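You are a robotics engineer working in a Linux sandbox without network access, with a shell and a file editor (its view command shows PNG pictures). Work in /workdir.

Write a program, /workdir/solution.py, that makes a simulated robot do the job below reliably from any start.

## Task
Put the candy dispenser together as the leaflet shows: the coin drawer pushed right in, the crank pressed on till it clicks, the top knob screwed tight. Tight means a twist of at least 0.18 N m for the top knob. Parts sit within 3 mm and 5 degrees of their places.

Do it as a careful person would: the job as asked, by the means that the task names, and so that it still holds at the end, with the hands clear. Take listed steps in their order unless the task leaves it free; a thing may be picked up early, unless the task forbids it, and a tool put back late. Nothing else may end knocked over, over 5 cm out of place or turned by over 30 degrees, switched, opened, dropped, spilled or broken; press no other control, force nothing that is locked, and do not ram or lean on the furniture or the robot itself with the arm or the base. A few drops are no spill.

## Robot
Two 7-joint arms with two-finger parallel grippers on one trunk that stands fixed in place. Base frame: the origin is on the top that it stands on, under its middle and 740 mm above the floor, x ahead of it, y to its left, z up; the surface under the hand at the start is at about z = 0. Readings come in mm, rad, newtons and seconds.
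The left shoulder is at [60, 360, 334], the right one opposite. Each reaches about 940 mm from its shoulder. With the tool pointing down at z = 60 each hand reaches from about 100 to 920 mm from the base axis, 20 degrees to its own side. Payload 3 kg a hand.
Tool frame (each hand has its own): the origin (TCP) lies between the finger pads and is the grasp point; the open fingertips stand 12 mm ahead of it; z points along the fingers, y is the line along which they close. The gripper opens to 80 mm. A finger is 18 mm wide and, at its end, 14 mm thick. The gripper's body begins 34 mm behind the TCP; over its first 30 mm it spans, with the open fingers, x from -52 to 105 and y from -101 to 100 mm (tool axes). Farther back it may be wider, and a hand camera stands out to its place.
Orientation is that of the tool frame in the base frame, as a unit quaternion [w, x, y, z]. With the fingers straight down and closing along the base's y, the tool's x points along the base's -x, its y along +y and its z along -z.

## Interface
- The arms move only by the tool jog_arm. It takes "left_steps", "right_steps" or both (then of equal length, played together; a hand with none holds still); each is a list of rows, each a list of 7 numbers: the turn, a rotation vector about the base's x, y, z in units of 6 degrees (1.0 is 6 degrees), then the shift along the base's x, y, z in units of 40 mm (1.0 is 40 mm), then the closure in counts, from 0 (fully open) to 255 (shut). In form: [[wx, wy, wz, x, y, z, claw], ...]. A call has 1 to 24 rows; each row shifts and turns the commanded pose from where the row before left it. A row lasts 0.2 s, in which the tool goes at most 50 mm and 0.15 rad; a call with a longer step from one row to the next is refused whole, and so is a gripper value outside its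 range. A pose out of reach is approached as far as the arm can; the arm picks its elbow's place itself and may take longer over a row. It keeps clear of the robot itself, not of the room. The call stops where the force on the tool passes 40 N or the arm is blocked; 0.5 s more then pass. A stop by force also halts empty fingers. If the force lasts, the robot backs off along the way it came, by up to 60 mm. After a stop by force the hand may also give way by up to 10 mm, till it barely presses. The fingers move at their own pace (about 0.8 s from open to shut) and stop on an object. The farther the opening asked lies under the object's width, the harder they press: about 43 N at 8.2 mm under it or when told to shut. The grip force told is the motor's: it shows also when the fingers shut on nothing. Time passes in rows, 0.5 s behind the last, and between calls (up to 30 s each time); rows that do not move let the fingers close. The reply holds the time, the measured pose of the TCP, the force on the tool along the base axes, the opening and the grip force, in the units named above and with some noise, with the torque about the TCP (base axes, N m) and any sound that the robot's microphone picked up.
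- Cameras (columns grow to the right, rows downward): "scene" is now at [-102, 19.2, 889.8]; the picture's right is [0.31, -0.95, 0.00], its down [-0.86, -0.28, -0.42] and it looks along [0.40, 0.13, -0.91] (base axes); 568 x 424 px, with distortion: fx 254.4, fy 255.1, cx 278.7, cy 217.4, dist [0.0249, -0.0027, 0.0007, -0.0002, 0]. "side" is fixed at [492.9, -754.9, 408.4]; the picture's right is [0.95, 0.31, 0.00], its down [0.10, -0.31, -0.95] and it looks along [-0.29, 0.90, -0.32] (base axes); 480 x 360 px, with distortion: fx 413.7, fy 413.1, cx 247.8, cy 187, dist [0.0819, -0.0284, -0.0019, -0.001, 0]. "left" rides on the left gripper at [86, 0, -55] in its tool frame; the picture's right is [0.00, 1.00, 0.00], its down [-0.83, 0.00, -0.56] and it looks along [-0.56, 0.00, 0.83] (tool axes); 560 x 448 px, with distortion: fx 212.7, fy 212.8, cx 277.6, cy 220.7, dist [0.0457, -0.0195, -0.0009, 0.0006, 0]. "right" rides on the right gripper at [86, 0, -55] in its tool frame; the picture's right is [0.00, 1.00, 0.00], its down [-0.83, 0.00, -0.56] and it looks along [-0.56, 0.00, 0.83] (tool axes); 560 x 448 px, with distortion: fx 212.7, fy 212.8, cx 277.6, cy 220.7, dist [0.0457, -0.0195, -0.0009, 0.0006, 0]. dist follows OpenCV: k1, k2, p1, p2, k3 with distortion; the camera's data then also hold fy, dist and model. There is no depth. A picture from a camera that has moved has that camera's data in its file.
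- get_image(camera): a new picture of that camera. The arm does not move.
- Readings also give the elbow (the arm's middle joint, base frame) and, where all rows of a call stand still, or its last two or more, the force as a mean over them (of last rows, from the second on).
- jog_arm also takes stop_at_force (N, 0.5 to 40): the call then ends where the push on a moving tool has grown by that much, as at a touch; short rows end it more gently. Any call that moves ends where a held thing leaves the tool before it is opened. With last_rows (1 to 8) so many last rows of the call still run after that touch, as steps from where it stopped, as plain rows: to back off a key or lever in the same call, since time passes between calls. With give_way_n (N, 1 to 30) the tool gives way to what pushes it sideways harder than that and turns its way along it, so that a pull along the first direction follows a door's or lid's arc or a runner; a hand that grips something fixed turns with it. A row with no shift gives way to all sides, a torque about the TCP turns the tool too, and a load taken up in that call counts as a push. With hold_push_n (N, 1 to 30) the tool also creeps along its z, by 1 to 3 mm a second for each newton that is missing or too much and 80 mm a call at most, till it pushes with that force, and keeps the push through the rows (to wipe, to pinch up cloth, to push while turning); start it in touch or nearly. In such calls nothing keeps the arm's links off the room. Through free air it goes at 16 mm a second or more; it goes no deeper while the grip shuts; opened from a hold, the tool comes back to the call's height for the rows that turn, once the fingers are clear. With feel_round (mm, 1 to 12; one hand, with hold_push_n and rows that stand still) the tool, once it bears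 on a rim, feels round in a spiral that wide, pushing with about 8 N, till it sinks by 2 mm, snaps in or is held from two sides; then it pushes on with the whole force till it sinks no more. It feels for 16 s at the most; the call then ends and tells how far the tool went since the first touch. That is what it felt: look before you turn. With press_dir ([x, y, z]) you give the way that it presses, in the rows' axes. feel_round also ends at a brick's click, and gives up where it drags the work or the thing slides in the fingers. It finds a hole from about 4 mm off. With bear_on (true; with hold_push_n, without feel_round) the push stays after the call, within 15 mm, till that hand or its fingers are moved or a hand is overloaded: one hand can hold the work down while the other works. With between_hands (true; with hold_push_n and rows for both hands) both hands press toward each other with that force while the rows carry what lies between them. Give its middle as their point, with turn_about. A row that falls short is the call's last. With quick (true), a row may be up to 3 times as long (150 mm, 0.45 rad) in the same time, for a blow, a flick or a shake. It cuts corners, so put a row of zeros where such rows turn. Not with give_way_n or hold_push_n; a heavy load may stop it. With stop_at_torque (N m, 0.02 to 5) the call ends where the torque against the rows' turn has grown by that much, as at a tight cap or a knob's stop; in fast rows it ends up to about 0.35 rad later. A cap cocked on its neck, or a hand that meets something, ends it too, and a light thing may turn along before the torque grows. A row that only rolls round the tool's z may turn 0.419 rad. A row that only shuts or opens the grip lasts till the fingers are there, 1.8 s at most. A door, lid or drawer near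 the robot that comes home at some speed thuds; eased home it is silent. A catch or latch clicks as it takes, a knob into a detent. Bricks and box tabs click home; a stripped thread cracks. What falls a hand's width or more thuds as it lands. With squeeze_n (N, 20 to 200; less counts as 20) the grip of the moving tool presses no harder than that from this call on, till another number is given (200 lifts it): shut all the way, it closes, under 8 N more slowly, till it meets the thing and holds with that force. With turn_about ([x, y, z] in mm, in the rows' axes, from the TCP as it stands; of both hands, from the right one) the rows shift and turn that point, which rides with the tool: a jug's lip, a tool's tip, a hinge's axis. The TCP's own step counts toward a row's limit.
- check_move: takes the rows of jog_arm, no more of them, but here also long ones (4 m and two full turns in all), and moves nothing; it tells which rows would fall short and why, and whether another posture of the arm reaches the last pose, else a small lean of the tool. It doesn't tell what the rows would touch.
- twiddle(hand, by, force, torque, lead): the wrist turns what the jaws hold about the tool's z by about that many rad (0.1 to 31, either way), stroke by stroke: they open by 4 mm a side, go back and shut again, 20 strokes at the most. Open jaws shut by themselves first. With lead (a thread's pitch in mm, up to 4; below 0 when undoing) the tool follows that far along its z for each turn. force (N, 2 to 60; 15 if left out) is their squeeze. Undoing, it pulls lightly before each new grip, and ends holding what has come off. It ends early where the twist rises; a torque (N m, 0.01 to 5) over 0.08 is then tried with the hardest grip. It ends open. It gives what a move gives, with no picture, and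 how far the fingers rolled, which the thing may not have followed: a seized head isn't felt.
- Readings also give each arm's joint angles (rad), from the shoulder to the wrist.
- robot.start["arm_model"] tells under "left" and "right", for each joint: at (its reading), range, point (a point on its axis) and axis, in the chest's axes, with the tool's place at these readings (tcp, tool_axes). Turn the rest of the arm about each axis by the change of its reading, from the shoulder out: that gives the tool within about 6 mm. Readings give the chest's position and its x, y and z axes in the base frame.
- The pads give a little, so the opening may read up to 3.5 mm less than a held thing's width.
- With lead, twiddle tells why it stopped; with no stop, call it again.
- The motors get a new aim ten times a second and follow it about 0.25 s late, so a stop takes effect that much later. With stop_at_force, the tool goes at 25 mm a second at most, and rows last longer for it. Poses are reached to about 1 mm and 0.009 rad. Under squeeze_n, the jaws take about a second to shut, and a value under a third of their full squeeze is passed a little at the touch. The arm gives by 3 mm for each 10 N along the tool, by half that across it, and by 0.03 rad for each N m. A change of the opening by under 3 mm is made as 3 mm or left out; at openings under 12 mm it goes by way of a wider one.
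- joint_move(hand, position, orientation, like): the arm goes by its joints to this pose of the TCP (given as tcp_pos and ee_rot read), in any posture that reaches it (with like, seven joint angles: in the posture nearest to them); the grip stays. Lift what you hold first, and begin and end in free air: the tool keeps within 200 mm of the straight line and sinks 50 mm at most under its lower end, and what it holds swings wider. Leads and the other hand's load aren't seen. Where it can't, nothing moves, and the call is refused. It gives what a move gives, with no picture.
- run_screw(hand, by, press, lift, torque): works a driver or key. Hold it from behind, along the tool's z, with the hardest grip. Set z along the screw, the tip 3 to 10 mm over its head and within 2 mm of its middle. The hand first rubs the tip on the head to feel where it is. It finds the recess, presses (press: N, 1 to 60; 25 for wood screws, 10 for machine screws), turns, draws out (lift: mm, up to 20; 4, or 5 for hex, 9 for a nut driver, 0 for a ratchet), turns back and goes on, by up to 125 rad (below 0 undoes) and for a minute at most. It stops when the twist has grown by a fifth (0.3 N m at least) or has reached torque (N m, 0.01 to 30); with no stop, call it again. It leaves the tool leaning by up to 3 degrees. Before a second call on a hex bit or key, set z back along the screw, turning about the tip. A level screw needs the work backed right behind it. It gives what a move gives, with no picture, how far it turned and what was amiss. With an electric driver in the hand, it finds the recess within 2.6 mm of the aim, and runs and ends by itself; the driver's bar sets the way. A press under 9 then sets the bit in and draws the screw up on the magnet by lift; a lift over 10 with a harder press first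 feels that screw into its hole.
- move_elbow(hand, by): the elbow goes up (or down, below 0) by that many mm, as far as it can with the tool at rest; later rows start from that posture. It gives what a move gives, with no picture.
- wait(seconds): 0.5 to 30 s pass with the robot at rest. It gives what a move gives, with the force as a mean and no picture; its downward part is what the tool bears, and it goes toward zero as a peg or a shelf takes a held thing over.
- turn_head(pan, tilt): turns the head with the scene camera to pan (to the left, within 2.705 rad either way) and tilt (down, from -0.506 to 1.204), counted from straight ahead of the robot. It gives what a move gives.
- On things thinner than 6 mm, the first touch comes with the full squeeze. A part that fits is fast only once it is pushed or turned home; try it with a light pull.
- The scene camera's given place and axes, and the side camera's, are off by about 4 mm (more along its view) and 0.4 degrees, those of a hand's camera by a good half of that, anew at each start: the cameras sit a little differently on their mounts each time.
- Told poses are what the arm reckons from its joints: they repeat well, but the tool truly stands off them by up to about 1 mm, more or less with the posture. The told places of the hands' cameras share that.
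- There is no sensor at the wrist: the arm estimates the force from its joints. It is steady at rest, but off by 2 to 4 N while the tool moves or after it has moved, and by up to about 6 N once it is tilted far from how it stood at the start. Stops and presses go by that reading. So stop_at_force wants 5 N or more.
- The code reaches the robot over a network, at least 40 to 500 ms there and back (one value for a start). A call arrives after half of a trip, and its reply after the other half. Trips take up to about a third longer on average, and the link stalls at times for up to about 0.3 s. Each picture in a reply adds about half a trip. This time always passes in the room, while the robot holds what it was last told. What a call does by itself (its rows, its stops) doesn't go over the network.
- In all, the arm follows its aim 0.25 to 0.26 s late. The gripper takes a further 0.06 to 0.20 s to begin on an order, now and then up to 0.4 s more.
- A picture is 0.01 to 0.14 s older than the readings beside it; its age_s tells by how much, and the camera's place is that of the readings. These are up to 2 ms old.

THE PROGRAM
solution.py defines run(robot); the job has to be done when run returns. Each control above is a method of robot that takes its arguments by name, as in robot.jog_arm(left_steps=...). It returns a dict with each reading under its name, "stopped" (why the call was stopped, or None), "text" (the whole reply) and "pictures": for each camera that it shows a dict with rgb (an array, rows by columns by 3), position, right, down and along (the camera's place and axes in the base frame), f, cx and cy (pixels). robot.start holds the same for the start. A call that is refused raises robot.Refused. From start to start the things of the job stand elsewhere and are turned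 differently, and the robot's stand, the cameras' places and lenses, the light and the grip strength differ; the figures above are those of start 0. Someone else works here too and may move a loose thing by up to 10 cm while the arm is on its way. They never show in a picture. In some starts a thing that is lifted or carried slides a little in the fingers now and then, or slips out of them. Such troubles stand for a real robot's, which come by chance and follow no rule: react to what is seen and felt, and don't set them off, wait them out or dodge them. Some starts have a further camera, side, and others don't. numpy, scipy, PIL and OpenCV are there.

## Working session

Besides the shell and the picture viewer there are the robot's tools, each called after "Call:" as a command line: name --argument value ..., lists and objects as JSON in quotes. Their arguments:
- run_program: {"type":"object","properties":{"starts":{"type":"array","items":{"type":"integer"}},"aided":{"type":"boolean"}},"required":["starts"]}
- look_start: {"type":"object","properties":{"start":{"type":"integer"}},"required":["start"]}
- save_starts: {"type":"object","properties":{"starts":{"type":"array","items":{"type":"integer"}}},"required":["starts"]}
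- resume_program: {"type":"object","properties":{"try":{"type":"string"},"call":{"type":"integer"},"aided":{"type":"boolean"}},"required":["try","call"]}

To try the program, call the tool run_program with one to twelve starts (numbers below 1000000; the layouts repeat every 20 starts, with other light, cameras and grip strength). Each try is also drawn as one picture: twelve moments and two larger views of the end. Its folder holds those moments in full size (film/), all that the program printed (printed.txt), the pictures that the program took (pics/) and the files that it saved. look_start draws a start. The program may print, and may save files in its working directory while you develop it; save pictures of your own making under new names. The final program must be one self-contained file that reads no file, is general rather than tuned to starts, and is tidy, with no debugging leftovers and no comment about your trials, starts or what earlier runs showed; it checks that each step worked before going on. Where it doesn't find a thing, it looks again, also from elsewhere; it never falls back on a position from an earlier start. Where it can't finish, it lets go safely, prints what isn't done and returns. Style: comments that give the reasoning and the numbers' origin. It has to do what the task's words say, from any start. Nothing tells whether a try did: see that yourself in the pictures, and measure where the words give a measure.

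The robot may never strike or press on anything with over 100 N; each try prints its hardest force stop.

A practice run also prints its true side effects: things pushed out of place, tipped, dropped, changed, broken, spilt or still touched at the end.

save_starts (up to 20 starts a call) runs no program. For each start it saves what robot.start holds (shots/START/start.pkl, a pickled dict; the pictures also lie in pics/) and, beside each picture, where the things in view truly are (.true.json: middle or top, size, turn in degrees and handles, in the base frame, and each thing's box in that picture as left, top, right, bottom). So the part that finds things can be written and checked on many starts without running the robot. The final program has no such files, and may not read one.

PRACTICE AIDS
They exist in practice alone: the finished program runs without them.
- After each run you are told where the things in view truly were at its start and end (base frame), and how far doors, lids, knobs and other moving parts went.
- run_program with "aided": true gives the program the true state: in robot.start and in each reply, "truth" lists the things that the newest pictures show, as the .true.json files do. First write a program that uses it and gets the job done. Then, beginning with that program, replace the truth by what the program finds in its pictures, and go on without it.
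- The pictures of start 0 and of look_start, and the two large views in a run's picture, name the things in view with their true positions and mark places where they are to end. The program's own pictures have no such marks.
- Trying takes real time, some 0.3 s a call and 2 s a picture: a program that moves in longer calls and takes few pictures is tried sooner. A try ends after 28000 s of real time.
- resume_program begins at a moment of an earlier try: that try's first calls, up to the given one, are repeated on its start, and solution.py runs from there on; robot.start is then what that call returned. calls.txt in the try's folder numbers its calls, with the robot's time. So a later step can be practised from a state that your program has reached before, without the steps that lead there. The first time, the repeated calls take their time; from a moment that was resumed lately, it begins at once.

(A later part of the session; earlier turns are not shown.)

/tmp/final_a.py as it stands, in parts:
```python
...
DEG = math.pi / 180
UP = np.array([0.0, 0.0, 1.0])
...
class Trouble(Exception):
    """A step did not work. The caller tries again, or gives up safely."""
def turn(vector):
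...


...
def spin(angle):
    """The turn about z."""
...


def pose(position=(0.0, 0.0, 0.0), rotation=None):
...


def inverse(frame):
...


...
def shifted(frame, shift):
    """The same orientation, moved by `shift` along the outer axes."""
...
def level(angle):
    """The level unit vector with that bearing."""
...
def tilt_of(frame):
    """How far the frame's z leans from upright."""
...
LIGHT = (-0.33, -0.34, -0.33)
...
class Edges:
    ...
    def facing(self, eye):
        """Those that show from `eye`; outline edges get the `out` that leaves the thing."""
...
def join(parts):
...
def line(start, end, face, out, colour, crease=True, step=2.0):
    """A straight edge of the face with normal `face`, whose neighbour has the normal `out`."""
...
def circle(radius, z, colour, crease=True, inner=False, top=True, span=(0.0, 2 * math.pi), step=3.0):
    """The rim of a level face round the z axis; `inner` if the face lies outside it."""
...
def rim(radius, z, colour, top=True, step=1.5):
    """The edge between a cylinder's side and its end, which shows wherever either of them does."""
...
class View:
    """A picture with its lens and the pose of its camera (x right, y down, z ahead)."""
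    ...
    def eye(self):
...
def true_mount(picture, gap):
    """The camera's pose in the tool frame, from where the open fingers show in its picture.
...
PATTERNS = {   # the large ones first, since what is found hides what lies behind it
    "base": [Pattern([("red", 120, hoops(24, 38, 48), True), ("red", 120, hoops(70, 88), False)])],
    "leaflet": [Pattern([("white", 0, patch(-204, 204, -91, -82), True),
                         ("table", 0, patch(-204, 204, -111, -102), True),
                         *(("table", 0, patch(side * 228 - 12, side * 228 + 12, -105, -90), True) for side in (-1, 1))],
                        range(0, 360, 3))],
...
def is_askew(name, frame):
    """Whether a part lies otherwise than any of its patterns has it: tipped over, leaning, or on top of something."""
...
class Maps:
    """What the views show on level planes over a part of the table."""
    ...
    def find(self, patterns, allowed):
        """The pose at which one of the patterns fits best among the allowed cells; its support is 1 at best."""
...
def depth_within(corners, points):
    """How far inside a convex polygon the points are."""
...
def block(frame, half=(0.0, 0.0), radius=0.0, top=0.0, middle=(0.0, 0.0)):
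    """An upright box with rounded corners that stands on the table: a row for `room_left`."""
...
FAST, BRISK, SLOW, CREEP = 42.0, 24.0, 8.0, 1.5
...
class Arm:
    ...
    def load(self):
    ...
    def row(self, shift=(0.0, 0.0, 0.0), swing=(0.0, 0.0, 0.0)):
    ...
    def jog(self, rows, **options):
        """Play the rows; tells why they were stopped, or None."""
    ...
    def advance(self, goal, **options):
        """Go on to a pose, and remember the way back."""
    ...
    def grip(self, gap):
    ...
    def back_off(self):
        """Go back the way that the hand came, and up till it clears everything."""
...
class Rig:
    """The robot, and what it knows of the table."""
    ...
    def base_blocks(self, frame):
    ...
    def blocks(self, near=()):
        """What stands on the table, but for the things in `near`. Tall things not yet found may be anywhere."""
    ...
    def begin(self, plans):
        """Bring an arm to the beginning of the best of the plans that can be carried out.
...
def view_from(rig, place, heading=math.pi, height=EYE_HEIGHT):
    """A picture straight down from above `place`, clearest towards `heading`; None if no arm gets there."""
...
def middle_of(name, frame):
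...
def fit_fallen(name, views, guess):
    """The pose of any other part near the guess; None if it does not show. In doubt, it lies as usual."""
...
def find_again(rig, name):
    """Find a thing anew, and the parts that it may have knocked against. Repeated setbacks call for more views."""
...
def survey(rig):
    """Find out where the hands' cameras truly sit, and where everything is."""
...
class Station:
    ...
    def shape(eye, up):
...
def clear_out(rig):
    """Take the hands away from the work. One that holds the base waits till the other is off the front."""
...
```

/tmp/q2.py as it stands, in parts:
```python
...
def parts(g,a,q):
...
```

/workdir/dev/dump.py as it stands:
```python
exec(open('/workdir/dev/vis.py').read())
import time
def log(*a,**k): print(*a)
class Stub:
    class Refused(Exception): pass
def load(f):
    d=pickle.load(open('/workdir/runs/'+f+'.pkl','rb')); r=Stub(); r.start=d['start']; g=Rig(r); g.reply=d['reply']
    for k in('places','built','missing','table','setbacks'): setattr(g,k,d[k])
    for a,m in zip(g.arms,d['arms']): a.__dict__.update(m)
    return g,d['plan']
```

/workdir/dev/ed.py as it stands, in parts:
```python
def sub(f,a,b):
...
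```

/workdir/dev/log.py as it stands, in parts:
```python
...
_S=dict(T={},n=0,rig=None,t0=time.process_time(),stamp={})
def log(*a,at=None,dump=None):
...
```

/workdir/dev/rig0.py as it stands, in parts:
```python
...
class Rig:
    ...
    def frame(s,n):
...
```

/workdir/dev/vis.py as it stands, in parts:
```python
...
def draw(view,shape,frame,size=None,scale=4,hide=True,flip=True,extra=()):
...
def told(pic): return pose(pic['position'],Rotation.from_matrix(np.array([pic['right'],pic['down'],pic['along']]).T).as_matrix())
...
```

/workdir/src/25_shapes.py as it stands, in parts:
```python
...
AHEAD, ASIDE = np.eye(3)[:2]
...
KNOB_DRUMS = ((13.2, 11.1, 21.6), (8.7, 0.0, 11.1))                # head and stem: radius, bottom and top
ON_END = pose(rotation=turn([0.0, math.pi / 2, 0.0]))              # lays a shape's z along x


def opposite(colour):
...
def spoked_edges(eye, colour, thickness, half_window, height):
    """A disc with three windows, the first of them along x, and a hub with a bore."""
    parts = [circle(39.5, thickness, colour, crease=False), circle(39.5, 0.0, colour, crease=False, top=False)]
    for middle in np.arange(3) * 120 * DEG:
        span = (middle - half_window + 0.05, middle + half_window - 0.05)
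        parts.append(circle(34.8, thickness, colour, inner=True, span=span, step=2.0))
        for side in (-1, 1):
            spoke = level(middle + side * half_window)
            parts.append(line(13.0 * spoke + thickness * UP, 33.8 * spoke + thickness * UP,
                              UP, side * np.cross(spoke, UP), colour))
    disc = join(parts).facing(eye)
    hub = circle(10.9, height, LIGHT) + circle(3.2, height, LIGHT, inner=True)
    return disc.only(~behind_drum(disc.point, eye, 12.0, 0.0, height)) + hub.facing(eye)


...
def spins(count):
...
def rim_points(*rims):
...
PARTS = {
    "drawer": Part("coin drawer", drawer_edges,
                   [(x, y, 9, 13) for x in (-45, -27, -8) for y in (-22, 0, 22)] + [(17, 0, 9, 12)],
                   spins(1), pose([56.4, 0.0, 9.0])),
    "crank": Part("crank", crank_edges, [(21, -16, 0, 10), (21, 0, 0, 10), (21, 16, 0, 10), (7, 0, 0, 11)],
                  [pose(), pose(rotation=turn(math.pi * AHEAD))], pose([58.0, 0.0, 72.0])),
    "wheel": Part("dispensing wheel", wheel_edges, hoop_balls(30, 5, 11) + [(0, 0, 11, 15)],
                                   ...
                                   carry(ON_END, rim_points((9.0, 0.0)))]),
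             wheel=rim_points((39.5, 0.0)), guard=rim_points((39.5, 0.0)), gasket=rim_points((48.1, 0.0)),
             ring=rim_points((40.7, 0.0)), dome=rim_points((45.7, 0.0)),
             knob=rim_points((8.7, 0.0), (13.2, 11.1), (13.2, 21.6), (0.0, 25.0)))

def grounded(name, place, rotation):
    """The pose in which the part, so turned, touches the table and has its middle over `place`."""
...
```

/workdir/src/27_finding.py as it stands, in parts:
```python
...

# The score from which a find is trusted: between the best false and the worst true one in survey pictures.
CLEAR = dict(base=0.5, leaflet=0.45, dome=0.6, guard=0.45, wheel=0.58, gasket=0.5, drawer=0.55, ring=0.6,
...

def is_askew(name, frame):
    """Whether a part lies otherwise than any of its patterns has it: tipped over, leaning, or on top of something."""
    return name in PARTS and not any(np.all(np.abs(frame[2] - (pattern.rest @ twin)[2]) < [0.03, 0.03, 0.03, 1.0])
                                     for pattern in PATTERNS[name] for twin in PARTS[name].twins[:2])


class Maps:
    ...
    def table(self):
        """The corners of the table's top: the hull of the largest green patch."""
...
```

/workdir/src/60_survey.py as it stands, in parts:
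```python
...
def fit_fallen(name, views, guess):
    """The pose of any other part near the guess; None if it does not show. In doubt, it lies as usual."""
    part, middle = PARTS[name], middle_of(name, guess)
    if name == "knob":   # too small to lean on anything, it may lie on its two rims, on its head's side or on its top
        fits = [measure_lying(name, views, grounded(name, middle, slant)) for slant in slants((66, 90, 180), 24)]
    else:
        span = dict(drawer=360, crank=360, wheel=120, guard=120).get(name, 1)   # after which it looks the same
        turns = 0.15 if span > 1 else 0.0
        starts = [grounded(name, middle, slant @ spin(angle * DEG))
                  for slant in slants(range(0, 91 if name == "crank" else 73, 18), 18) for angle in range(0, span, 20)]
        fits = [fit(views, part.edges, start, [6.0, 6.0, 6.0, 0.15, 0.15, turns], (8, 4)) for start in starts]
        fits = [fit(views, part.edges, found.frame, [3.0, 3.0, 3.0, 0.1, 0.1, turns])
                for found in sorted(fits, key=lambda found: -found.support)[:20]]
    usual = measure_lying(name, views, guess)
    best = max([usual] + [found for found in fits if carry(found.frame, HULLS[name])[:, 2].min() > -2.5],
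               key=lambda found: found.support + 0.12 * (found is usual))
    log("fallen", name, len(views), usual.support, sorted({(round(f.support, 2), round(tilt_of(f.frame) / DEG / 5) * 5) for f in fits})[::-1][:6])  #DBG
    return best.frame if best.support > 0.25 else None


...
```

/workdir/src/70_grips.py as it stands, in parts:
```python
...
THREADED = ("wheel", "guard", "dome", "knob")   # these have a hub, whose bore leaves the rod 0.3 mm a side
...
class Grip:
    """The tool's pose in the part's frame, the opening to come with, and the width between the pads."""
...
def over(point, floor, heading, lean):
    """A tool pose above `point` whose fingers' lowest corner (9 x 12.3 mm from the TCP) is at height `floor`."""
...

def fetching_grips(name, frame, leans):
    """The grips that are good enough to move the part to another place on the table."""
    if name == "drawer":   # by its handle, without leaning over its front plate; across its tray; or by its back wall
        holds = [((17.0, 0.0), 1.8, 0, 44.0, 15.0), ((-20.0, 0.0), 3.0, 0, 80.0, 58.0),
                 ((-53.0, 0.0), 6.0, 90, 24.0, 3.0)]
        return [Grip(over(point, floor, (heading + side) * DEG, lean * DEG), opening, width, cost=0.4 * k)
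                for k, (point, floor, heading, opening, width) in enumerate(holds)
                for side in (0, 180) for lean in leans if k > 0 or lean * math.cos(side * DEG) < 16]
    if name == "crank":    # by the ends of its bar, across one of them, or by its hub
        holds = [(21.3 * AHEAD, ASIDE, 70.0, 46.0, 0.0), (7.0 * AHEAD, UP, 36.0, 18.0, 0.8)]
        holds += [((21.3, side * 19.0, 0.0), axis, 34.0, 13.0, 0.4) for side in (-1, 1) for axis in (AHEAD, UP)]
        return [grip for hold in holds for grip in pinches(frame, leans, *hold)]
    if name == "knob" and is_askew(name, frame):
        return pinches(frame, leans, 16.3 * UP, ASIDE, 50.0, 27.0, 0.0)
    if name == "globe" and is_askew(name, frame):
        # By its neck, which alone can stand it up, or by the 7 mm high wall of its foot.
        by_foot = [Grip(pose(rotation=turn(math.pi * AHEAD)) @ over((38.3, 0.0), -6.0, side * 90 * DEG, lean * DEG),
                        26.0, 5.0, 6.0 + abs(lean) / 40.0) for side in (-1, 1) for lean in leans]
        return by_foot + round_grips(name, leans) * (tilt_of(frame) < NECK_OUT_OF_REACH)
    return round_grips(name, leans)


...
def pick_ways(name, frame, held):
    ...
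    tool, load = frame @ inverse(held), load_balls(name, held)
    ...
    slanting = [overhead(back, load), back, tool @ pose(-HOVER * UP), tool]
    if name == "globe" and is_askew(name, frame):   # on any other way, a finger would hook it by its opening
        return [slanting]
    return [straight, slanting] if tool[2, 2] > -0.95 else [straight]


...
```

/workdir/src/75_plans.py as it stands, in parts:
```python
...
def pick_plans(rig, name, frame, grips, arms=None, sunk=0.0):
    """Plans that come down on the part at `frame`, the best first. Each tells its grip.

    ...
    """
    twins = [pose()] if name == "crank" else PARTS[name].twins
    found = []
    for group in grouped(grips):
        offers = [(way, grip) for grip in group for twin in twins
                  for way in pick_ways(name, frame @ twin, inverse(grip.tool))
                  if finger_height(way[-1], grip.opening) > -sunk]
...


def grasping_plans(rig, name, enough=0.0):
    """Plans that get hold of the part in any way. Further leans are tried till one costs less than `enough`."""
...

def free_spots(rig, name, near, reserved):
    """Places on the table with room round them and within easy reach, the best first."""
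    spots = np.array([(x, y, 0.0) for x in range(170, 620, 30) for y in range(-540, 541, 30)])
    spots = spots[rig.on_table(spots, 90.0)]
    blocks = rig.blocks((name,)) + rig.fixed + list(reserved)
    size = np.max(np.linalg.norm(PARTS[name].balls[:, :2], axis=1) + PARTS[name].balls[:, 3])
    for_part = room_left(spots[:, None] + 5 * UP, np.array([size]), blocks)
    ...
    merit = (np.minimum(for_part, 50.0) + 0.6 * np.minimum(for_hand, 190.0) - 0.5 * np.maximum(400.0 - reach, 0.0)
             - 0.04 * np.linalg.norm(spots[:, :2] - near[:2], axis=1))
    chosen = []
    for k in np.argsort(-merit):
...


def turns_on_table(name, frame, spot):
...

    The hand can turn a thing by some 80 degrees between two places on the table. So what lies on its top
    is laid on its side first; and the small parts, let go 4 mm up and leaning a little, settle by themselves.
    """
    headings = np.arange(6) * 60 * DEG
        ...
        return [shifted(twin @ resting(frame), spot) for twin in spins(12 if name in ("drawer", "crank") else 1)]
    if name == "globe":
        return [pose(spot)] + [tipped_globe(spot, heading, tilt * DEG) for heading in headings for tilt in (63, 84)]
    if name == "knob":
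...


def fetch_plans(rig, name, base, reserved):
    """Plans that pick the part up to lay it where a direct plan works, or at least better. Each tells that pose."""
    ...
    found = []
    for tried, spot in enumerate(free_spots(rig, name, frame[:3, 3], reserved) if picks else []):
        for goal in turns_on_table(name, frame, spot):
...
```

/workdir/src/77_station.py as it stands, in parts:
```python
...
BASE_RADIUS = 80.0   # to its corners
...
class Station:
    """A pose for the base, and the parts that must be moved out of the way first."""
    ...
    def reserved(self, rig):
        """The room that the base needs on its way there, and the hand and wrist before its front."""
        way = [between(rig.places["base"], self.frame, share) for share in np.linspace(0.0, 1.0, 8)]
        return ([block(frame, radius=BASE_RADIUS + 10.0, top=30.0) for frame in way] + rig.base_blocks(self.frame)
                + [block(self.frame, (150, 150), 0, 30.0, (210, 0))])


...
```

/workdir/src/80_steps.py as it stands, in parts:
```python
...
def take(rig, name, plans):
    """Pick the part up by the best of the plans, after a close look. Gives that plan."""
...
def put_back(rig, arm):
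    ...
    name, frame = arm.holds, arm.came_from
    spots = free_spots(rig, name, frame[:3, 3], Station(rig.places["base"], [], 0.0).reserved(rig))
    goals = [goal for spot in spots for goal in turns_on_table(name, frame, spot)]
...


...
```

View /tmp/m.png

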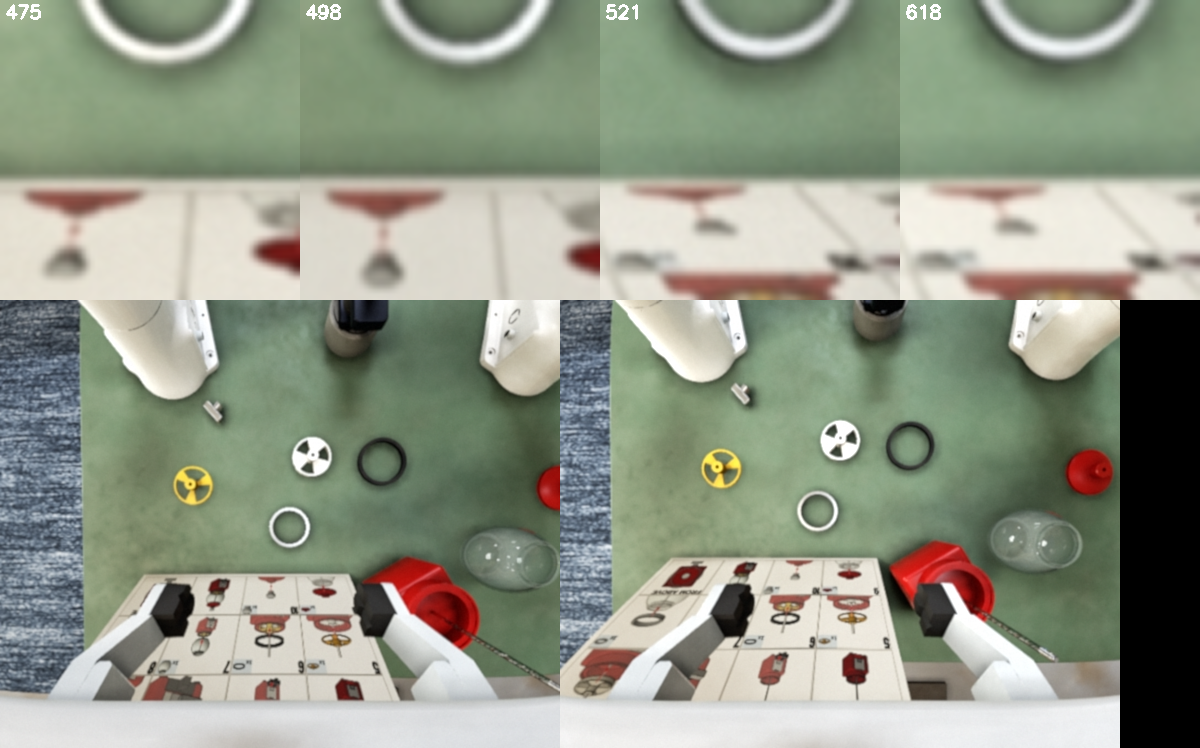

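```bash
cd /workdir
for f in runs/0{43,44,45,46,47,49,50,52,55}_start*/log.txt; do [ -f $f ] && awk -v r=$(basename $(dirname $f)) '/ take /{t=$0; sub(/.* take /,"",t); split(t,a," "); p=a[1]} /SETBACK it slipped/{s=1; printf "\n%s %s:", r, p} / lies /&&s{x=$0; sub(/.* lies /,"",x); sub(/\|.*/,"",x); printf " [%s]", x; s=0}' $f; done; echo; python3 - <<'EOF'
import json,glob
d=json.load(open(glob.glob('/workdir/shots/0/pics/*scene*.true.json')[0]))
for t in (d if isinstance(d,list) else d.get('things',d)): print({k:t[k] for k in t if k in('name','size','handles')})
EOF
cat dev/e50.py; cat dev/res.py; cat dev/vis.py
```

```text
043_start141 drawer:
043_start141 crank:
043_start148 drawer:
043_start149 crank:
047_start150 ring:
047_start150 knob:
047_start151 gasket:
047_start151 dome:
047_start151 knob:
047_start152 drawer:
047_start155 globe:
055_start160 globe: [globe 180 176 ]
055_start160 globe:
055_start162 drawer: [drawer 0 0 ]
055_start162 crank: [crank 60 0 ]
055_start162 globe:
{'name': 'candy dispenser base', 'size': [112.0, 117.0, 268.0]}
{'name': 'dispensing wheel', 'size': [79.0, 79.0, 22.0]}
{'name': 'guard plate', 'size': [79.0, 79.0, 18.0]}
{'name': 'globe gasket', 'size': [96.0, 96.0, 10.0]}
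{'name': 'dispenser globe', 'size': [121.0, 121.0, 105.0]}
{'name': 'top ring', 'size': [82.0, 82.0, 11.0]}
{'name': 'dispenser dome', 'size': [91.0, 91.0, 28.0]}
{'name': 'coin drawer', 'size': [68.0, 81.0, 22.0]}
{'name': 'dispenser crank', 'size': [46.0, 18.0, 28.0]}
{'name': 'top knob', 'size': [28.0, 28.0, 25.0]}
{'name': 'leaflet', 'size': [420.0, 193.0, 265.0]}

def drop_goals(rig,name,mode):
    H=HULLS[name]; out=[]
    if mode in('leaflet','base'):
        F=rig.places[mode]
        walls=[(carry(F,[x,-96.5,0]),F[:3,1],0.53) for x in (0,-70,70,-140,140)] if mode=='leaflet' else [(carry(F@t,[56,0,0]),-(F@t)[:3,0],0.) for t in spins(4)[1:]]
        for p,n,slope in walls:
            for tilt in (62,55,45):
              for a in ([0] if len(PARTS[name].twins)>2 else range(0,360,90)):
                R=spin(bearing(n))@turn(-tilt*DEG*ASIDE)@spin(a*DEG)
                g=grounded(name,p,R); P=carry(g,H); out.append(shifted(g,2*UP-n*(((P-p)@n-slope*P[:,2]).max()+(2 if mode=='leaflet' else 3))))
    elif mode in PARTS:
        c=middle_of(mode,rig.places[mode]); r=lambda k: np.linalg.norm((PARTS[k].balls[:,:3]-PARTS[k].balls[:,:3].mean(0))[:,:2],axis=1).max()+8
        for a in range(0,360,45): out.append(shifted(grounded(name,c+(r(mode)+0.35*r(name))*level(a*DEG),np.eye(3)),30*UP))
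    else:
        for spot in free_spots(rig,name,rig.places[name][:3,3],[])[:3]:
            for a in range(0,360,60): out.append(shifted(grounded(name,spot,spin(a*DEG)@turn(mode*DEG*ASIDE)),4*UP))
    return out
def drop(rig,name,mode):
    frame=rig.places[name]; picks={}
    for p in pick_plans(rig,name,frame,fetching_grips(name,frame,(-32,-14,0,15,30,51))): picks.setdefault((p.arm,p.grip),p)
    goals=drop_goals(rig,name,mode)
    rig.setbacks=7; found=None; other=rig.places.pop(mode) if mode in PARTS else None
    for goal in goals:
        for p in list(picks.values())[:24]:
            if pick_plans(rig,name,goal,[p.grip],[p.arm],2.): found=(p,goal); break
        if found: break
    if other is not None: rig.places[mode]=other
    rig.setbacks=0
    if not found: raise Trouble('no drop')
    arm=take(rig,name,[found[0]]).arm
    rig.setbacks=7; other=rig.places.pop(mode) if mode in PARTS else None
    _,above,hover,tool=rig.begin(pick_plans(rig,name,found[1],[found[0].grip],[arm],2.)).way
    if other is not None: rig.places[mode]=other
    arm.advance(above); arm.advance(hover); come_down(arm,tool,(hover-tool)[:3,3]); arm.release()
    arm.jog([arm.row()]*3); arm.back_off(); rig.setbacks=0
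    rig.missing[name]=middle_of(name,found[1])
def truth(rig,name,tag):
    view_from(rig,rig.missing[name] if name in rig.missing else rig.places[name][:3,3]); t=_S['T'][name]; log('TRUTH',tag,name,t['centre'],t['tilt'])
def run(robot):
    rig=Rig(robot); survey(rig); k=int(abs(rig.places['base'][0,3])+abs(rig.places['base'][1,3]))
    for name,mode in JOBS(rig):
        try: drop(rig,name,mode)
        except Trouble as e:
            log('SETBACK','drop',name,mode,e)
            if not rig.missing: continue
        if name in rig.missing: truth(rig,name,'dropped '+str(mode))
        def step(rig):
            if not rig.setbacks: raise Trouble('dropped')
        try: persist(rig,step); truth(rig,name,'after')
        except Trouble as e:
            log('SETBACK','gave up',name,e); clear_out(rig)
            if name not in rig.places: rig.places[name]=pose(np.array(_S['T'][name]['centre'])*[1,1,0])@PATTERNS[name][0].rest
            rig.missing.clear()
    log('END')
def JOBS(rig):
    return [('knob',80),('crank',85),('guard','leaflet'),('gasket','dome'),('ring','base'),('drawer','leaflet'),('wheel','base'),('dome','leaflet'),('crank','leaflet')]

# resume helper: rebuild the rig's knowledge from a saved view, and go on with the steps from there
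def restore(robot,run_dir,view,mounts=None):
    rig=Rig(robot); d=STATE
    rig.table=np.array(d['table'],np.float32); rig.places={k:np.array(v) for k,v in d['places'].items()}; rig.built=list(d['built'])
    for a in rig.arms: a.mount=np.array(d['mounts'][a.name])
    return rig
def run(robot):
    rig=restore(robot,None,None)
    PREP(rig)
    steps=[("placing the base", place_base)] if 'drawer' not in rig.built else []
    for name, part in PARTS.items():
        steps.append((f"putting on the {part.title}", lambda rig, name=name: put_on(rig, name)))
        if name == "drawer" and not PUSHED: steps.append(("pushing the drawer home", push_drawer))
        if name==UNTIL!='knob': break
    else: steps.append(("tightening the knob", tighten_knob))
    for t,s in steps:
        log('STEP',t); persist(rig,s)
    log('END')
import sys,glob,pickle,json; sys.path.insert(0,'/workdir/dev')
from mont import mont
for _f in sorted(glob.glob('/workdir/src/*.py')): exec(compile(open(_f).read(),_f,'exec'))
np.set_printoptions(precision=2,suppress=True,linewidth=200)
def draw(view,shape,frame,size=None,scale=4,hide=True,flip=True,extra=()):
    e=shape(carry(inverse(frame),view.eye),frame[2,:3]).placed(frame)
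    if hide: e=e.only(~view.hidden(e.point))
    px=view.pixels(e.point); px=px[view.inside(px)]
    if len(px)==0: px=np.array([view.centre])
    c=(px.min(0)+px.max(0))/2; r=max((px.max(0)-px.min(0)).max()/2*1.2,20)
    S=size or int(2*r*scale); s=S/(2*r)
    M=np.array([[s,0,S/2-s*c[0]],[0,s,S/2-s*c[1]]])
    im=cv2.warpAffine(view.rgb,M,(S,S),flags=cv2.INTER_CUBIC)
    for p in px@M[:,:2].T+M[:,2]: cv2.circle(im,(int(p[0]*16),int(p[1]*16)),16,(0,255,255),-1,cv2.LINE_AA,4)
    return im[::-1,::-1].copy() if flip else im
def told(pic): return pose(pic['position'],Rotation.from_matrix(np.array([pic['right'],pic['down'],pic['along']]).T).as_matrix())
def LV(f):
    d=pickle.load(open(f if f.endswith('.pkl') else f+'.pkl','rb')); return View(d,d['camera'],d['tool'],d['gap'])
def plane(v,o,a,b,ar,br,s,grid=None):
    u=np.arange(ar[0],ar[1],s); w=np.arange(br[1],br[0],-s)
    P=np.asarray(o,float)+u[None,:,None]*np.asarray(a,float)+w[:,None,None]*np.asarray(b,float)
    m=v.pixels(P).astype(np.float32)
    im=cv2.remap(v.rgb,m[...,0],m[...,1],cv2.INTER_CUBIC)
    im=(255*(im/255.)**0.6).astype(np.uint8)
    if grid:
        ov=im.copy()
        for g in np.arange(np.ceil(ar[0]/grid)*grid,ar[1],grid):
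            X=int(round((g-ar[0])/s)); cv2.line(ov,(X,0),(X,im.shape[0]),(0,255,255),1)
        for g in np.arange(np.ceil(br[0]/grid)*grid,br[1],grid):
            Y=int(round((br[1]-g)/s)); cv2.line(ov,(0,Y),(im.shape[1],Y),(0,255,255),1)
        im=cv2.addWeighted(im,0.75,ov,0.25,0)
        for g in np.arange(np.ceil(ar[0]/grid/2)*grid*2,ar[1],grid*2): cv2.putText(im,'%g'%g,(int((g-ar[0])/s)-8,im.shape[0]-4),0,0.35,(255,255,0),1)
        for g in np.arange(np.ceil(br[0]/grid/2)*grid*2,br[1],grid*2): cv2.putText(im,'%g'%g,(0,int((br[1]-g)/s)+4),0,0.35,(255,255,0),1)
    return im
def side(v,c,ar,br,s,grid=5):
    d=np.asarray(c,float)-v.eye; a=level(bearing(d)-math.pi/2); return plane(v,c,a,UP,ar,br,s,grid)
def zoom(v,c,r,S=400):
    px=v.pixels(np.asarray(c,float)); k=S/(2*r*v.focal[0]/((np.asarray(c)-v.eye)@v.camera[:3,2]))
    M=np.array([[-k,0,S/2+k*px[0]],[0,-k,S/2+k*px[1]]]); im=cv2.warpAffine(v.rgb,M,(S,S),flags=cv2.INTER_CUBIC); return (255*(im/255.)**0.7).astype(np.uint8)
def log(*a,at=None):
    if VERB: print('   ',*['%.2f'%x if isinstance(x,(float,np.floating)) else x for x in a],flush=True)
import os; VERB=os.environ.get('V')
```

```bash
cd /workdir && python3 /tmp/mont.py 057_start177 266,233,9 65 162 172 178 186; cp /tmp/m.png /tmp/a.png; python3 /tmp/mont.py 057_start177 528,485,9 65 221 227 233 240; cp /tmp/m.png /tmp/b.png; python3 /tmp/mont.py 057_start177 618,501,9 65 267 273 279 287; cp /tmp/m.png /tmp/c.png;  python3 /tmp/mont.py 057_start177 588,516,9 65 319 325 331 338; python3 -c "
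import cv2,numpy as np
im=np.vstack([cv2.imread('/tmp/%s.png'%k) for k in 'abcm']); cv2.imwrite('/tmp/m.png',cv2.resize((255*(im/255.)**0.6).astype(np.uint8),None,fx=.8,fy=.8,interpolation=cv2.INTER_AREA))"
```

```text
(no output)
```

View /tmp/m.png

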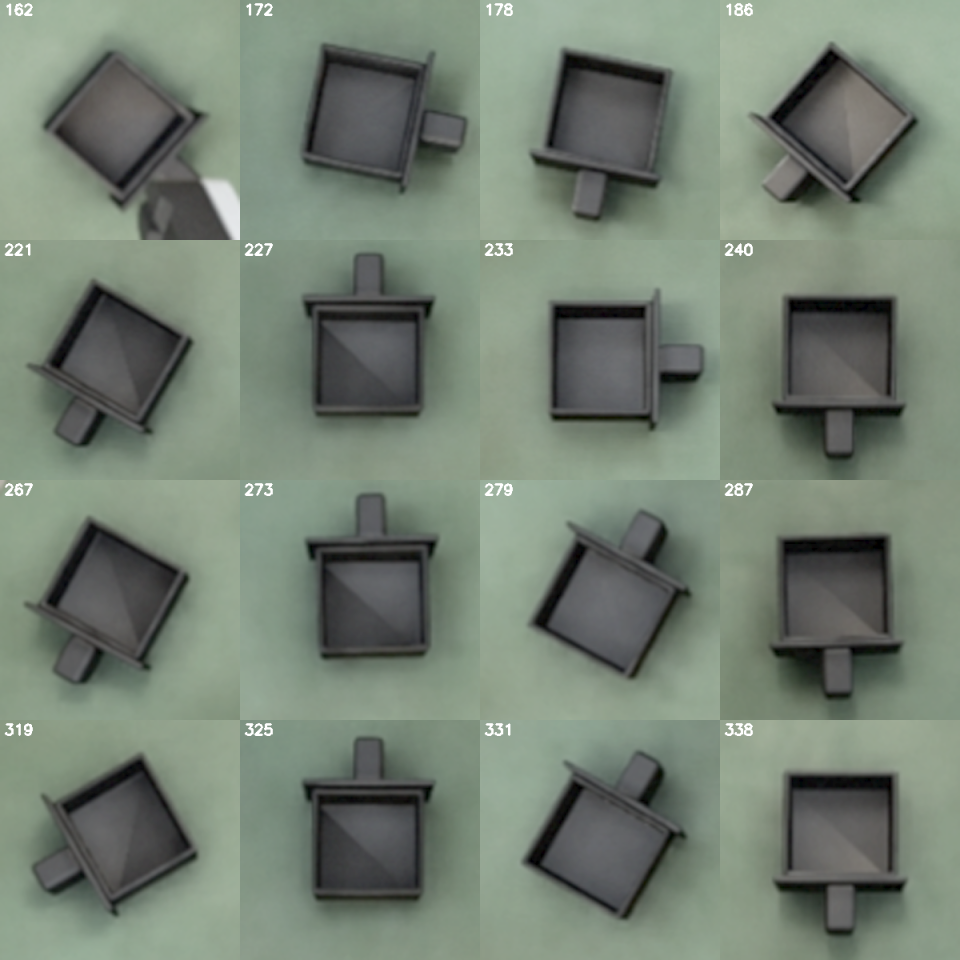

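Call:
save_starts --starts '[174,177]'

```text
shots/174: start.pkl, pics/000_scene.true.json, pics/000_right.true.json, pics/000_left.true.json, pics/000_side.true.json
shots/177: start.pkl, pics/000_scene.true.json, pics/000_right.true.json, pics/000_left.true.json, pics/000_side.true.json
```

```bash
cd /workdir && cat > dev/uv.py <<'EOF'
# views from a try's own pics/ folder (needs shots/START/start.pkl from save_starts)
exec(open('/workdir/dev/dump.py').read())
_M={}
def UV(run,n,gap=80.):
    st=int(run.split('start')[1]); f=glob.glob(f'/workdir/runs/{run}/pics/{n:03d}_*.png')[0]; hand=f[:-4].split('_')[-1]
    if (st,hand) not in _M:
        s=pickle.load(open(f'/workdir/shots/{st}/start.pkl','rb')); p=s['pictures'][hand]
        tool=pose(s[hand+'_tcp_pos'],Rotation.from_quat(np.roll(s[hand+'_ee_rot'],-1)).as_matrix())
        _M[st,hand]=(inverse(tool)@told(p),true_mount(p,s[hand+'_finger_gap']).frame)
    d=json.load(open(f[:-4]+'.json')); d['rgb']=cv2.imread(f)[...,::-1].copy()
    tool=told(d)@inverse(_M[st,hand][0]); return View(d,tool@_M[st,hand][1],tool,gap)
EOF
sleep 5; cat > /tmp/t1.py <<'EOF'
exec(open('/workdir/dev/uv.py').read())
run='057_start177'; ims=[]
for top,ns in ((153,(162,172,178,186)),(215,(221,227,233,240)),(261,(267,273,279,287)),(314,(319,325,331,338))):
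    v=UV(run,top); m=Maps([v],v.eye[:2]+np.array([[-250.],[250.]])); g=m.find(PATTERNS['drawer'],np.ones(m.cells.shape[:2],bool))
    vs=[UV(run,n) for n in ns]; F=fit_fallen('drawer',vs,g.frame); print(g.support,F[:3,3],tilt_of(F)/DEG,F[2],is_askew('drawer',F))
    ims.append(np.hstack([draw(x,drawer_edges,F,240) for x in vs]))
cv2.imwrite('/tmp/m.png',np.vstack(ims)[...,::-1])
EOF
ls shots/177 && python3 /tmp/t1.py
```

```text
pics
start.pkl
fallen drawer 4 0.5668259696403578 [(0.67, 0), (0.66, 0), (0.65, 0), (0.63, 5)]
0.8817484974861145 [290.95 229.03   0.  ] 0.0 [-0. -0.  1.  0.] False
fallen drawer 4 0.5134129933743166 [(0.61, 0), (0.6, 0), (0.59, 0), (0.58, 0), (0.57, 5), (0.57, 0)]
0.872806966304779 [530.69 509.98   0.  ] 0.0 [-0. -0.  1.  0.] False
fallen drawer 4 0.5241805846109695 [(0.61, 0), (0.6, 0), (0.59, 0), (0.58, 0), (0.57, 5)]
0.8004357814788818 [621.31 525.75   0.  ] 0.0 [-0.  0.  1.  0.] False
fallen drawer 4 0.5900489756437475 [(0.66, 5), (0.65, 0), (0.64, 0), (0.63, 0)]
0.8542490601539612 [589.44 539.33   0.  ] 0.0 [-0.  0.  1.  0.] False
```

```bash
cd /workdir; cp -r src /tmp/src_w14b; cat > /tmp/e1.py <<'EOF'
exec(open('/workdir/dev/ed.py').read())
f='25_shapes.py'
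sub(f,'''    for middle in np.arange(3) * 120 * DEG:
        span = (middle - half_window + 0.05, middle + half_window - 0.05)
        parts.append(circle(34.8, thickness, colour, inner=True, span=span, step=2.0))
        for side in (-1, 1):
            spoke = level(middle + side * half_window)
            parts.append(line(13.0 * spoke + thickness * UP, 33.8 * spoke + thickness * UP,
                              UP, side * np.cross(spoke, UP), colour))
    disc = join(parts).facing(eye)
    hub = circle(10.9, height, LIGHT) + circle(3.2, height, LIGHT, inner=True)
''','''    top = eye[2] > 0.0
    face, z = (UP, thickness) if top else (-UP, 0.0)
    for middle in np.arange(3) * 120 * DEG:
        span = (middle - half_window + 0.05, middle + half_window - 0.05)
        parts.append(circle(34.8, z, colour, inner=True, top=top, span=span, step=2.0))
        for side in (-1, 1):
            spoke = level(middle + side * half_window)
            parts.append(line(13.0 * spoke + z * UP, 33.8 * spoke + z * UP, face, side * np.cross(spoke, UP), colour))
    disc = join(parts).facing(eye)
    hub = circle(10.9, height, LIGHT) + circle(3.2, height * top, LIGHT, inner=True, top=top)
''')
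sub(f,'''             wheel=rim_points((39.5, 0.0)), guard=rim_points((39.5, 0.0)), gasket=rim_points((48.1, 0.0)),
             ring=rim_points((40.7, 0.0)), dome=rim_points((45.7, 0.0)),
''','''             wheel=rim_points((39.5, 0.0), (10.9, 21.8)), guard=rim_points((39.5, 0.0), (10.9, 17.9)),
             gasket=rim_points((48.1, 0.0)), ring=rim_points((40.7, 0.0)), dome=rim_points((45.7, 0.0), (13.5, 28.0)),
''')
f='27_finding.py'
sub(f,'''def is_askew(name, frame):
    """Whether a part lies otherwise than any of its patterns has it: tipped over, leaning, or on top of something."""
    return name in PARTS and not any(np.all(np.abs(frame[2] - (pattern.rest @ twin)[2]) < [0.03, 0.03, 0.03, 1.0])
                                     for pattern in PATTERNS[name] for twin in PARTS[name].twins[:2])
''','''def lie_alike(name, first, second, slack=1.0):
    """Whether two poses of a part have the same height and tilt, within so many mm at its rim."""
    return any(np.all(np.abs(first[2] - (second @ twin)[2]) < slack * np.array([0.03, 0.03, 0.03, 1.0]))
               for twin in PARTS[name].twins[:2])


def is_askew(name, frame):
    """Whether a part lies otherwise than any of its patterns has it: tipped over, leaning, or on top of something."""
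    return name in PARTS and not any(lie_alike(name, frame, pattern.rest) for pattern in PATTERNS[name])


def is_overturned(name, frame):
    return name in TURNED_OVER and tilt_of(frame) > 150 * DEG
''')
sub(f,'''# The score from which''','''TURNED_OVER = ("drawer", "wheel", "guard", "dome")   # the flat parts that can come to lie upside down

# The score from which''')
f='60_survey.py'
sub(f,'''        starts = [grounded(name, middle, slant @ spin(angle * DEG))
                  for slant in slants(range(0, 91 if name == "crank" else 73, 18), 18) for angle in range(0, span, 20)]
''','''        tilts = [0, 18, 36, 54, 72] + [90] * (name == "crank") + [180] * (name in TURNED_OVER)
        starts = [grounded(name, middle, slant @ spin(angle * DEG))
                  for slant in slants(tilts, 18) for angle in range(0, span, 20)]
''')
sub(f,'''    return best.frame if best.support > 0.25 else None
''','''    if best.support < 0.25:
        return None
    return usual.frame if lie_alike(name, best.frame, usual.frame, 4.0) else best.frame
''')
f='70_grips.py'
sub(f,'''def fetching_grips(name, frame, leans):
    """The grips that are good enough to move the part to another place on the table."""
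''','''def turning_grips(name):
    """Grips on one end of a part that lies upside down, leaning as far from that end as the table allows.

    The discs are about as wide as the jaws open, or wider, so they are taken across a chord of 74 mm.
    """
    x, opening, width = dict(drawer=(17.0, 44.0, 15.0), dome=(38.5, 80.0, 73.0)).get(name, (25.0, 80.0, 73.0))
    return [Grip(UPSIDE_DOWN @ over((x, 0.0), -10.5, heading * DEG, lean * DEG), opening, width)
            for heading, lean in ((0, -35), (180, 58))]


def fetching_grips(name, frame, leans):
    """The grips that are good enough to move the part to another place on the table."""
    if is_overturned(name, frame):
        return turning_grips(name)
''')
sub(f,'''        by_foot = [Grip(pose(rotation=turn(math.pi * AHEAD)) @ over((38.3, 0.0), -6.0, side * 90 * DEG, lean * DEG),
                        26.0, 5.0, 6.0 + abs(lean) / 40.0)''','''        by_foot = [Grip(UPSIDE_DOWN @ over((38.3, 0.0), -6.0, side * 90 * DEG, lean * DEG),
                        26.0, 5.0, 6.0 + abs(lean) / 40.0)''')
sub(f,'''    if name == "globe" and is_askew(name, frame):   # on any other way, a finger would hook it by its opening
        return [slanting]
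''','''    # On any other way, a finger would hook the globe by its opening, or the hand a flat part that stands on end.
    if is_askew(name, frame) and (name == "globe" or name in TURNED_OVER and tool[2, 2] > -0.7):
        return [slanting]
''')
f='25_shapes.py'
sub(f,'''# lays a shape's z along x
''','''# lays a shape's z along x
UPSIDE_DOWN = pose(rotation=turn([math.pi, 0.0, 0.0]))
''')
sub(f,'[pose(), pose(rotation=turn(math.pi * AHEAD))]','[pose(), UPSIDE_DOWN]')
f='75_plans.py'
sub(f,'''    twins = [pose()] if name == "crank" else PARTS[name].twins
    found = []
''','''    twins = [pose()] if name == "crank" else PARTS[name].twins
    if name in THREADED and is_overturned(name, frame):   # a grip on the rim is as good anywhere
        twins = spins(24)
    found = []
''')
sub(f,'''    The hand can turn a thing by some 80 degrees between two places on the table. So what lies on its top
    is laid on its side first; and the small parts, let go 4 mm up and leaning a little, settle by themselves.
''','''    The hand can turn a thing by some 80 degrees between two places on the table. So the globe and the knob go from
    their tops to their sides first; and the small parts, let go 4 mm up and leaning a little, settle by themselves.
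    A flat part that is held by one end can be turned further and stood on the other: from under 77 degrees,
    it falls on its underside.
''')
sub(f,'''    if name == "globe":
        return [pose(spot)]''','''    if is_overturned(name, frame):
        return [shifted(grounded(name, spot, spin(heading) @ turn(-69 * DEG * ASIDE)), 3.0 * UP) for heading in headings]
    if name == "globe":
        return [pose(spot)]''')
EOF
python3 /tmp/e1.py && cat > /tmp/t2.py <<'EOF'
exec(open('/workdir/dev/uv.py').read())
ims=[]
def go(name,v,vs):
    m=Maps([v],v.eye[:2]+np.array([[-150.],[150.]])); g=m.find(PATTERNS[name],np.ones(m.cells.shape[:2],bool)); t=time.time()
    F=fit_fallen(name,vs,g.frame); print(name,g.support,F[:3,3],tilt_of(F)/DEG,is_overturned(name,F),time.time()-t)
    ims.append(np.hstack([draw(x,PARTS[name].edges,F,240) for x in (vs*2)[:4]])); return F
run='057_start174'
F=go('guard',UV(run,308),[UV(run,n) for n in (313,320,328,334)])
go('guard',UV(run,686),[UV(run,n) for n in (691,698,704)])
for r,name,ns in (('048_start154','guard',range(17,23)),('048_start156','wheel',range(26,32))):
    vs=[LV(f'/workdir/runs/{r}/v{n:03d}') for n in ns]; print([v.eye.round() for v in vs])
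    go(name,[v for v in vs if v.eye[2]>400][0],[v for v in vs if v.eye[2]<300])
cv2.imwrite('/tmp/m.png',np.vstack(ims)[...,::-1])
g,_=load('054_start141/d02'); g.setbacks=1
keep=dict(g.places); keep.pop('crank',None)
for name in TURNED_OVER:
    g.places=dict(keep); p=keep[name][:3,3] if name in keep else np.array([300,-250.,0])
    g.places[name]=grounded(name,p,spin(1.)@UPSIDE_DOWN[:3,:3]); t=time.time()
    gp=grasping_plans(g,name); pl=fetch_plans(g,name,g.places['base'],())
    print(name,p,len(gp),len(pl),time.time()-t,[(q.arm.name,round(q.cost,1),round(math.asin(q.way[-1][2,0])/DEG),q.goal[:2,3].round()) for q in pl[:4]])
EOF
python3 /tmp/t2.py
```

```text
fallen guard 4 0.2639151503265896 [(0.94, 180), (0.93, 180), (0.8, 0), (0.79, 0)]
guard 0.9083923697471619 [ 280.87 -144.95   17.37] 179.72559859258547 True 11.097769021987915
fallen guard 3 0.2335449826755465 [(0.87, 180), (0.74, 0), (0.73, 0), (0.72, 0)]
guard 0.8878733515739441 [ 273.69 -123.36   18.31] 178.80158146327656 True 8.706546306610107
[array([559., 149., 447.]), array([371., 113., 278.]), array([465.,  19., 277.]), array([562., 113., 277.]), array([467., 207., 277.]), array([525., 113., 152.])]
fallen guard 5 0.20995852921529723 [(0.76, 180), (0.65, 0), (0.64, 0)]
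guard 0.9060431122779846 [467.72 114.41  18.58] 178.78204860707885 True 14.603508234024048
[array([589., 298., 446.]), array([384., 415., 276.]), array([477., 321., 276.]), array([574., 415., 276.]), array([480., 510., 277.]), array([538., 414., 150.])]
fallen wheel 5 0.20111378581635603 [(0.71, 180), (0.6, 0), (0.59, 0)]
wheel 0.7424676418304443 [479.56 415.8   23.15] 178.6954414874176 True 13.330567359924316
drawer [ 300. -250.    0.] 40 8 1.8995394706726074 [('left', 0.3, -35, array([582., 554.])), ('left', 0.3, -35, array([582., 554.])), ('left', 0.9, 58, array([582., 554.])), ('left', 0.9, 58, array([582., 554.]))]
wheel [255. 273.   0.] 114 8 3.595365524291992 [('left', 0.4, 58, array([587., 544.])), ('left', 0.4, 58, array([587., 544.])), ('left', 1.5, -35, array([587., 544.])), ('left', 1.5, -35, array([587., 544.]))]
guard [  72. -183.    0.] 76 10 3.8294198513031006 [('left', np.float64(0.7), -35, array([589., 542.])), ('left', np.float64(0.7), -35, array([589., 542.])), ('left', 1.9, 58, array([589., 542.])), ('left', 1.9, 58, array([589., 542.]))]
dome [366. 621.   0.] 220 14 5.6559038162231445 [('left', 0.3, 58, array([585., 540.])), ('left', 0.3, 58, array([585., 540.])), ('left', 0.3, -35, array([587., 545.])), ('left', 0.3, -35, array([587., 545.]))]
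```

View /tmp/m.png

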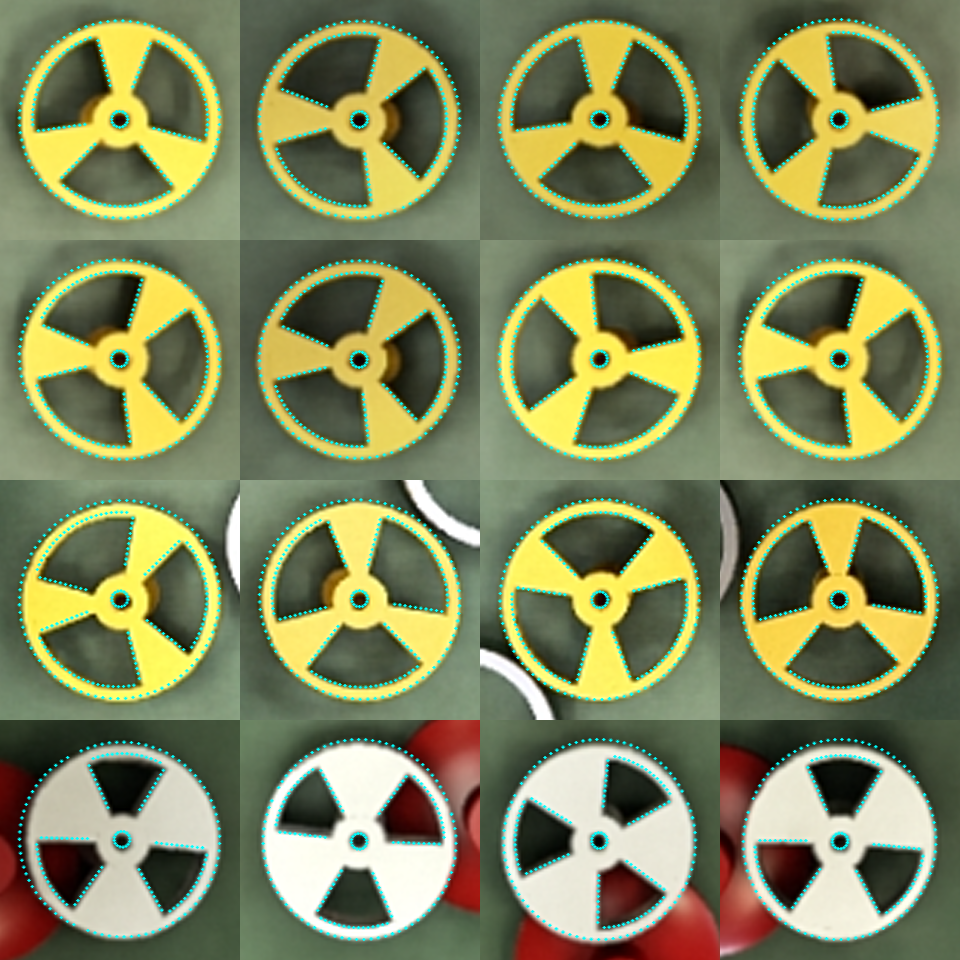

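```bash
cd /workdir && cat > /tmp/e2.py <<'EOF'
exec(open('/workdir/dev/ed.py').read())
f='75_plans.py'
sub(f,'''def free_spots(rig, name, near, reserved):
    """Places on the table with room round them and within easy reach, the best first."""
''','''def forecourt(base):
    """The room that the hand and the wrist need before the base's front."""
    return block(base, (150, 150), 0, 30.0, (210, 0))


def free_spots(rig, name, near, base, reserved=()):
    """Places with room round them, within easy reach, not far off and well within the table's edge, the best first."""
''')
sub(f,'''    blocks = rig.blocks((name,)) + rig.fixed + list(reserved)
''','''    blocks = rig.blocks((name,)) + rig.fixed + list(reserved) + [forecourt(base)] * ("crank" not in rig.built)
''')
sub(f,'''             - 0.04 * np.linalg.norm(spots[:, :2] - near[:2], axis=1))
''','''             + 0.3 * np.minimum(depth_within(rig.table, spots), 220.0)
             - 0.08 * np.linalg.norm(spots[:, :2] - near[:2], axis=1))
''')
sub(f,'free_spots(rig, name, frame[:3, 3], reserved)','free_spots(rig, name, frame[:3, 3], base, reserved)')
f='77_station.py'
sub(f,'''"""The room that the base needs on its way there, and the hand and wrist before its front."""''','''"""The room that the base needs there and on its way."""''')
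sub(f,'''        return ([block(frame, radius=BASE_RADIUS + 10.0, top=30.0) for frame in way] + rig.base_blocks(self.frame)
                + [block(self.frame, (150, 150), 0, 30.0, (210, 0))])
''','''        return [block(frame, radius=BASE_RADIUS + 10.0, top=30.0) for frame in way] + rig.base_blocks(self.frame)
''')
f='80_steps.py'
sub(f,'''free_spots(rig, name, frame[:3, 3], Station(rig.places["base"], [], 0.0).reserved(rig))''','''free_spots(rig, name, frame[:3, 3], rig.places["base"])''')
EOF
python3 /tmp/e2.py && cat > dev/e60.py <<'EOF'

def overturn(rig,name):
    frame=rig.places[name]; picks={}
    grips=[g for g in fetching_grips(name,frame,(-32,51)) if name!='drawer' or g.width==15.]
    for p in pick_plans(rig,name,frame,grips): picks.setdefault((p.arm,p.grip),p)
    picks=list(picks.values()); found=None
    if name in('wheel','guard'): picks=[p for p in picks if abs(p.grip.tool[1,1])>0.99]
    spots=free_spots(rig,name,frame[:3,3],rig.places['base'])[:4]
    for h in (10,25,40,55,70):
        for spot in spots:
            for a in range(0,360,60):
                for sg in ((-1,) if name=='drawer' else (-1,1)):
                    goal=shifted(grounded(name,spot,spin(a*DEG)@turn(sg*122*DEG*ASIDE)),h*UP)
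                    for p in picks[:8]:
                        if not found and pick_plans(rig,name,goal,[p.grip],[p.arm],2.): found=(p,goal)
            if found: break
        if found: break
    if not found: raise Trouble('no drop')
    log('TRUTH','height',h)
    arm=take(rig,name,[found[0]]).arm
    _,above,hover,tool=rig.begin(pick_plans(rig,name,found[1],[found[0].grip],[arm],2.)).way
    arm.advance(above); arm.advance(hover); arm.advance(tool,pace=SLOW); arm.holds=None; arm.grip(80.)
    arm.jog([arm.row()]*3); arm.back_off()
    rig.missing[name]=middle_of(name,found[1])
def truth(rig,name,tag):
    view_from(rig,rig.missing[name] if name in rig.missing else rig.places[name][:3,3]); t=_S['T'][name]; log('TRUTH',tag,name,t['centre'],t['tilt'])
def run(robot):
    rig=Rig(robot); survey(rig)
    for name in ('dome','drawer','wheel','guard'):
        try:
            overturn(rig,name); truth(rig,name,'dropped'); rig.setbacks=1; find_again(rig,name); rig.setbacks=0
            log('TRUTH','lies',name,tilt_of(rig.places[name])/DEG)
        except Trouble as e:
            log('SETBACK','drop',name,e); clear_out(rig); rig.places.setdefault(name,pose(np.array(_S['T'][name]['centre'])*[1,1,0])); rig.missing.clear()
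    view_from(rig,(380,0)); log('END')
EOF
sed -i 's/free_spots(rig,name,rig.places\[name\]\[:3,3\],\[\])/free_spots(rig,name,rig.places[name][:3,3],rig.places["base"])/' dev/e50.py; ./build.sh dev/log.py dev/e60.py
```

```text
(no output)
```

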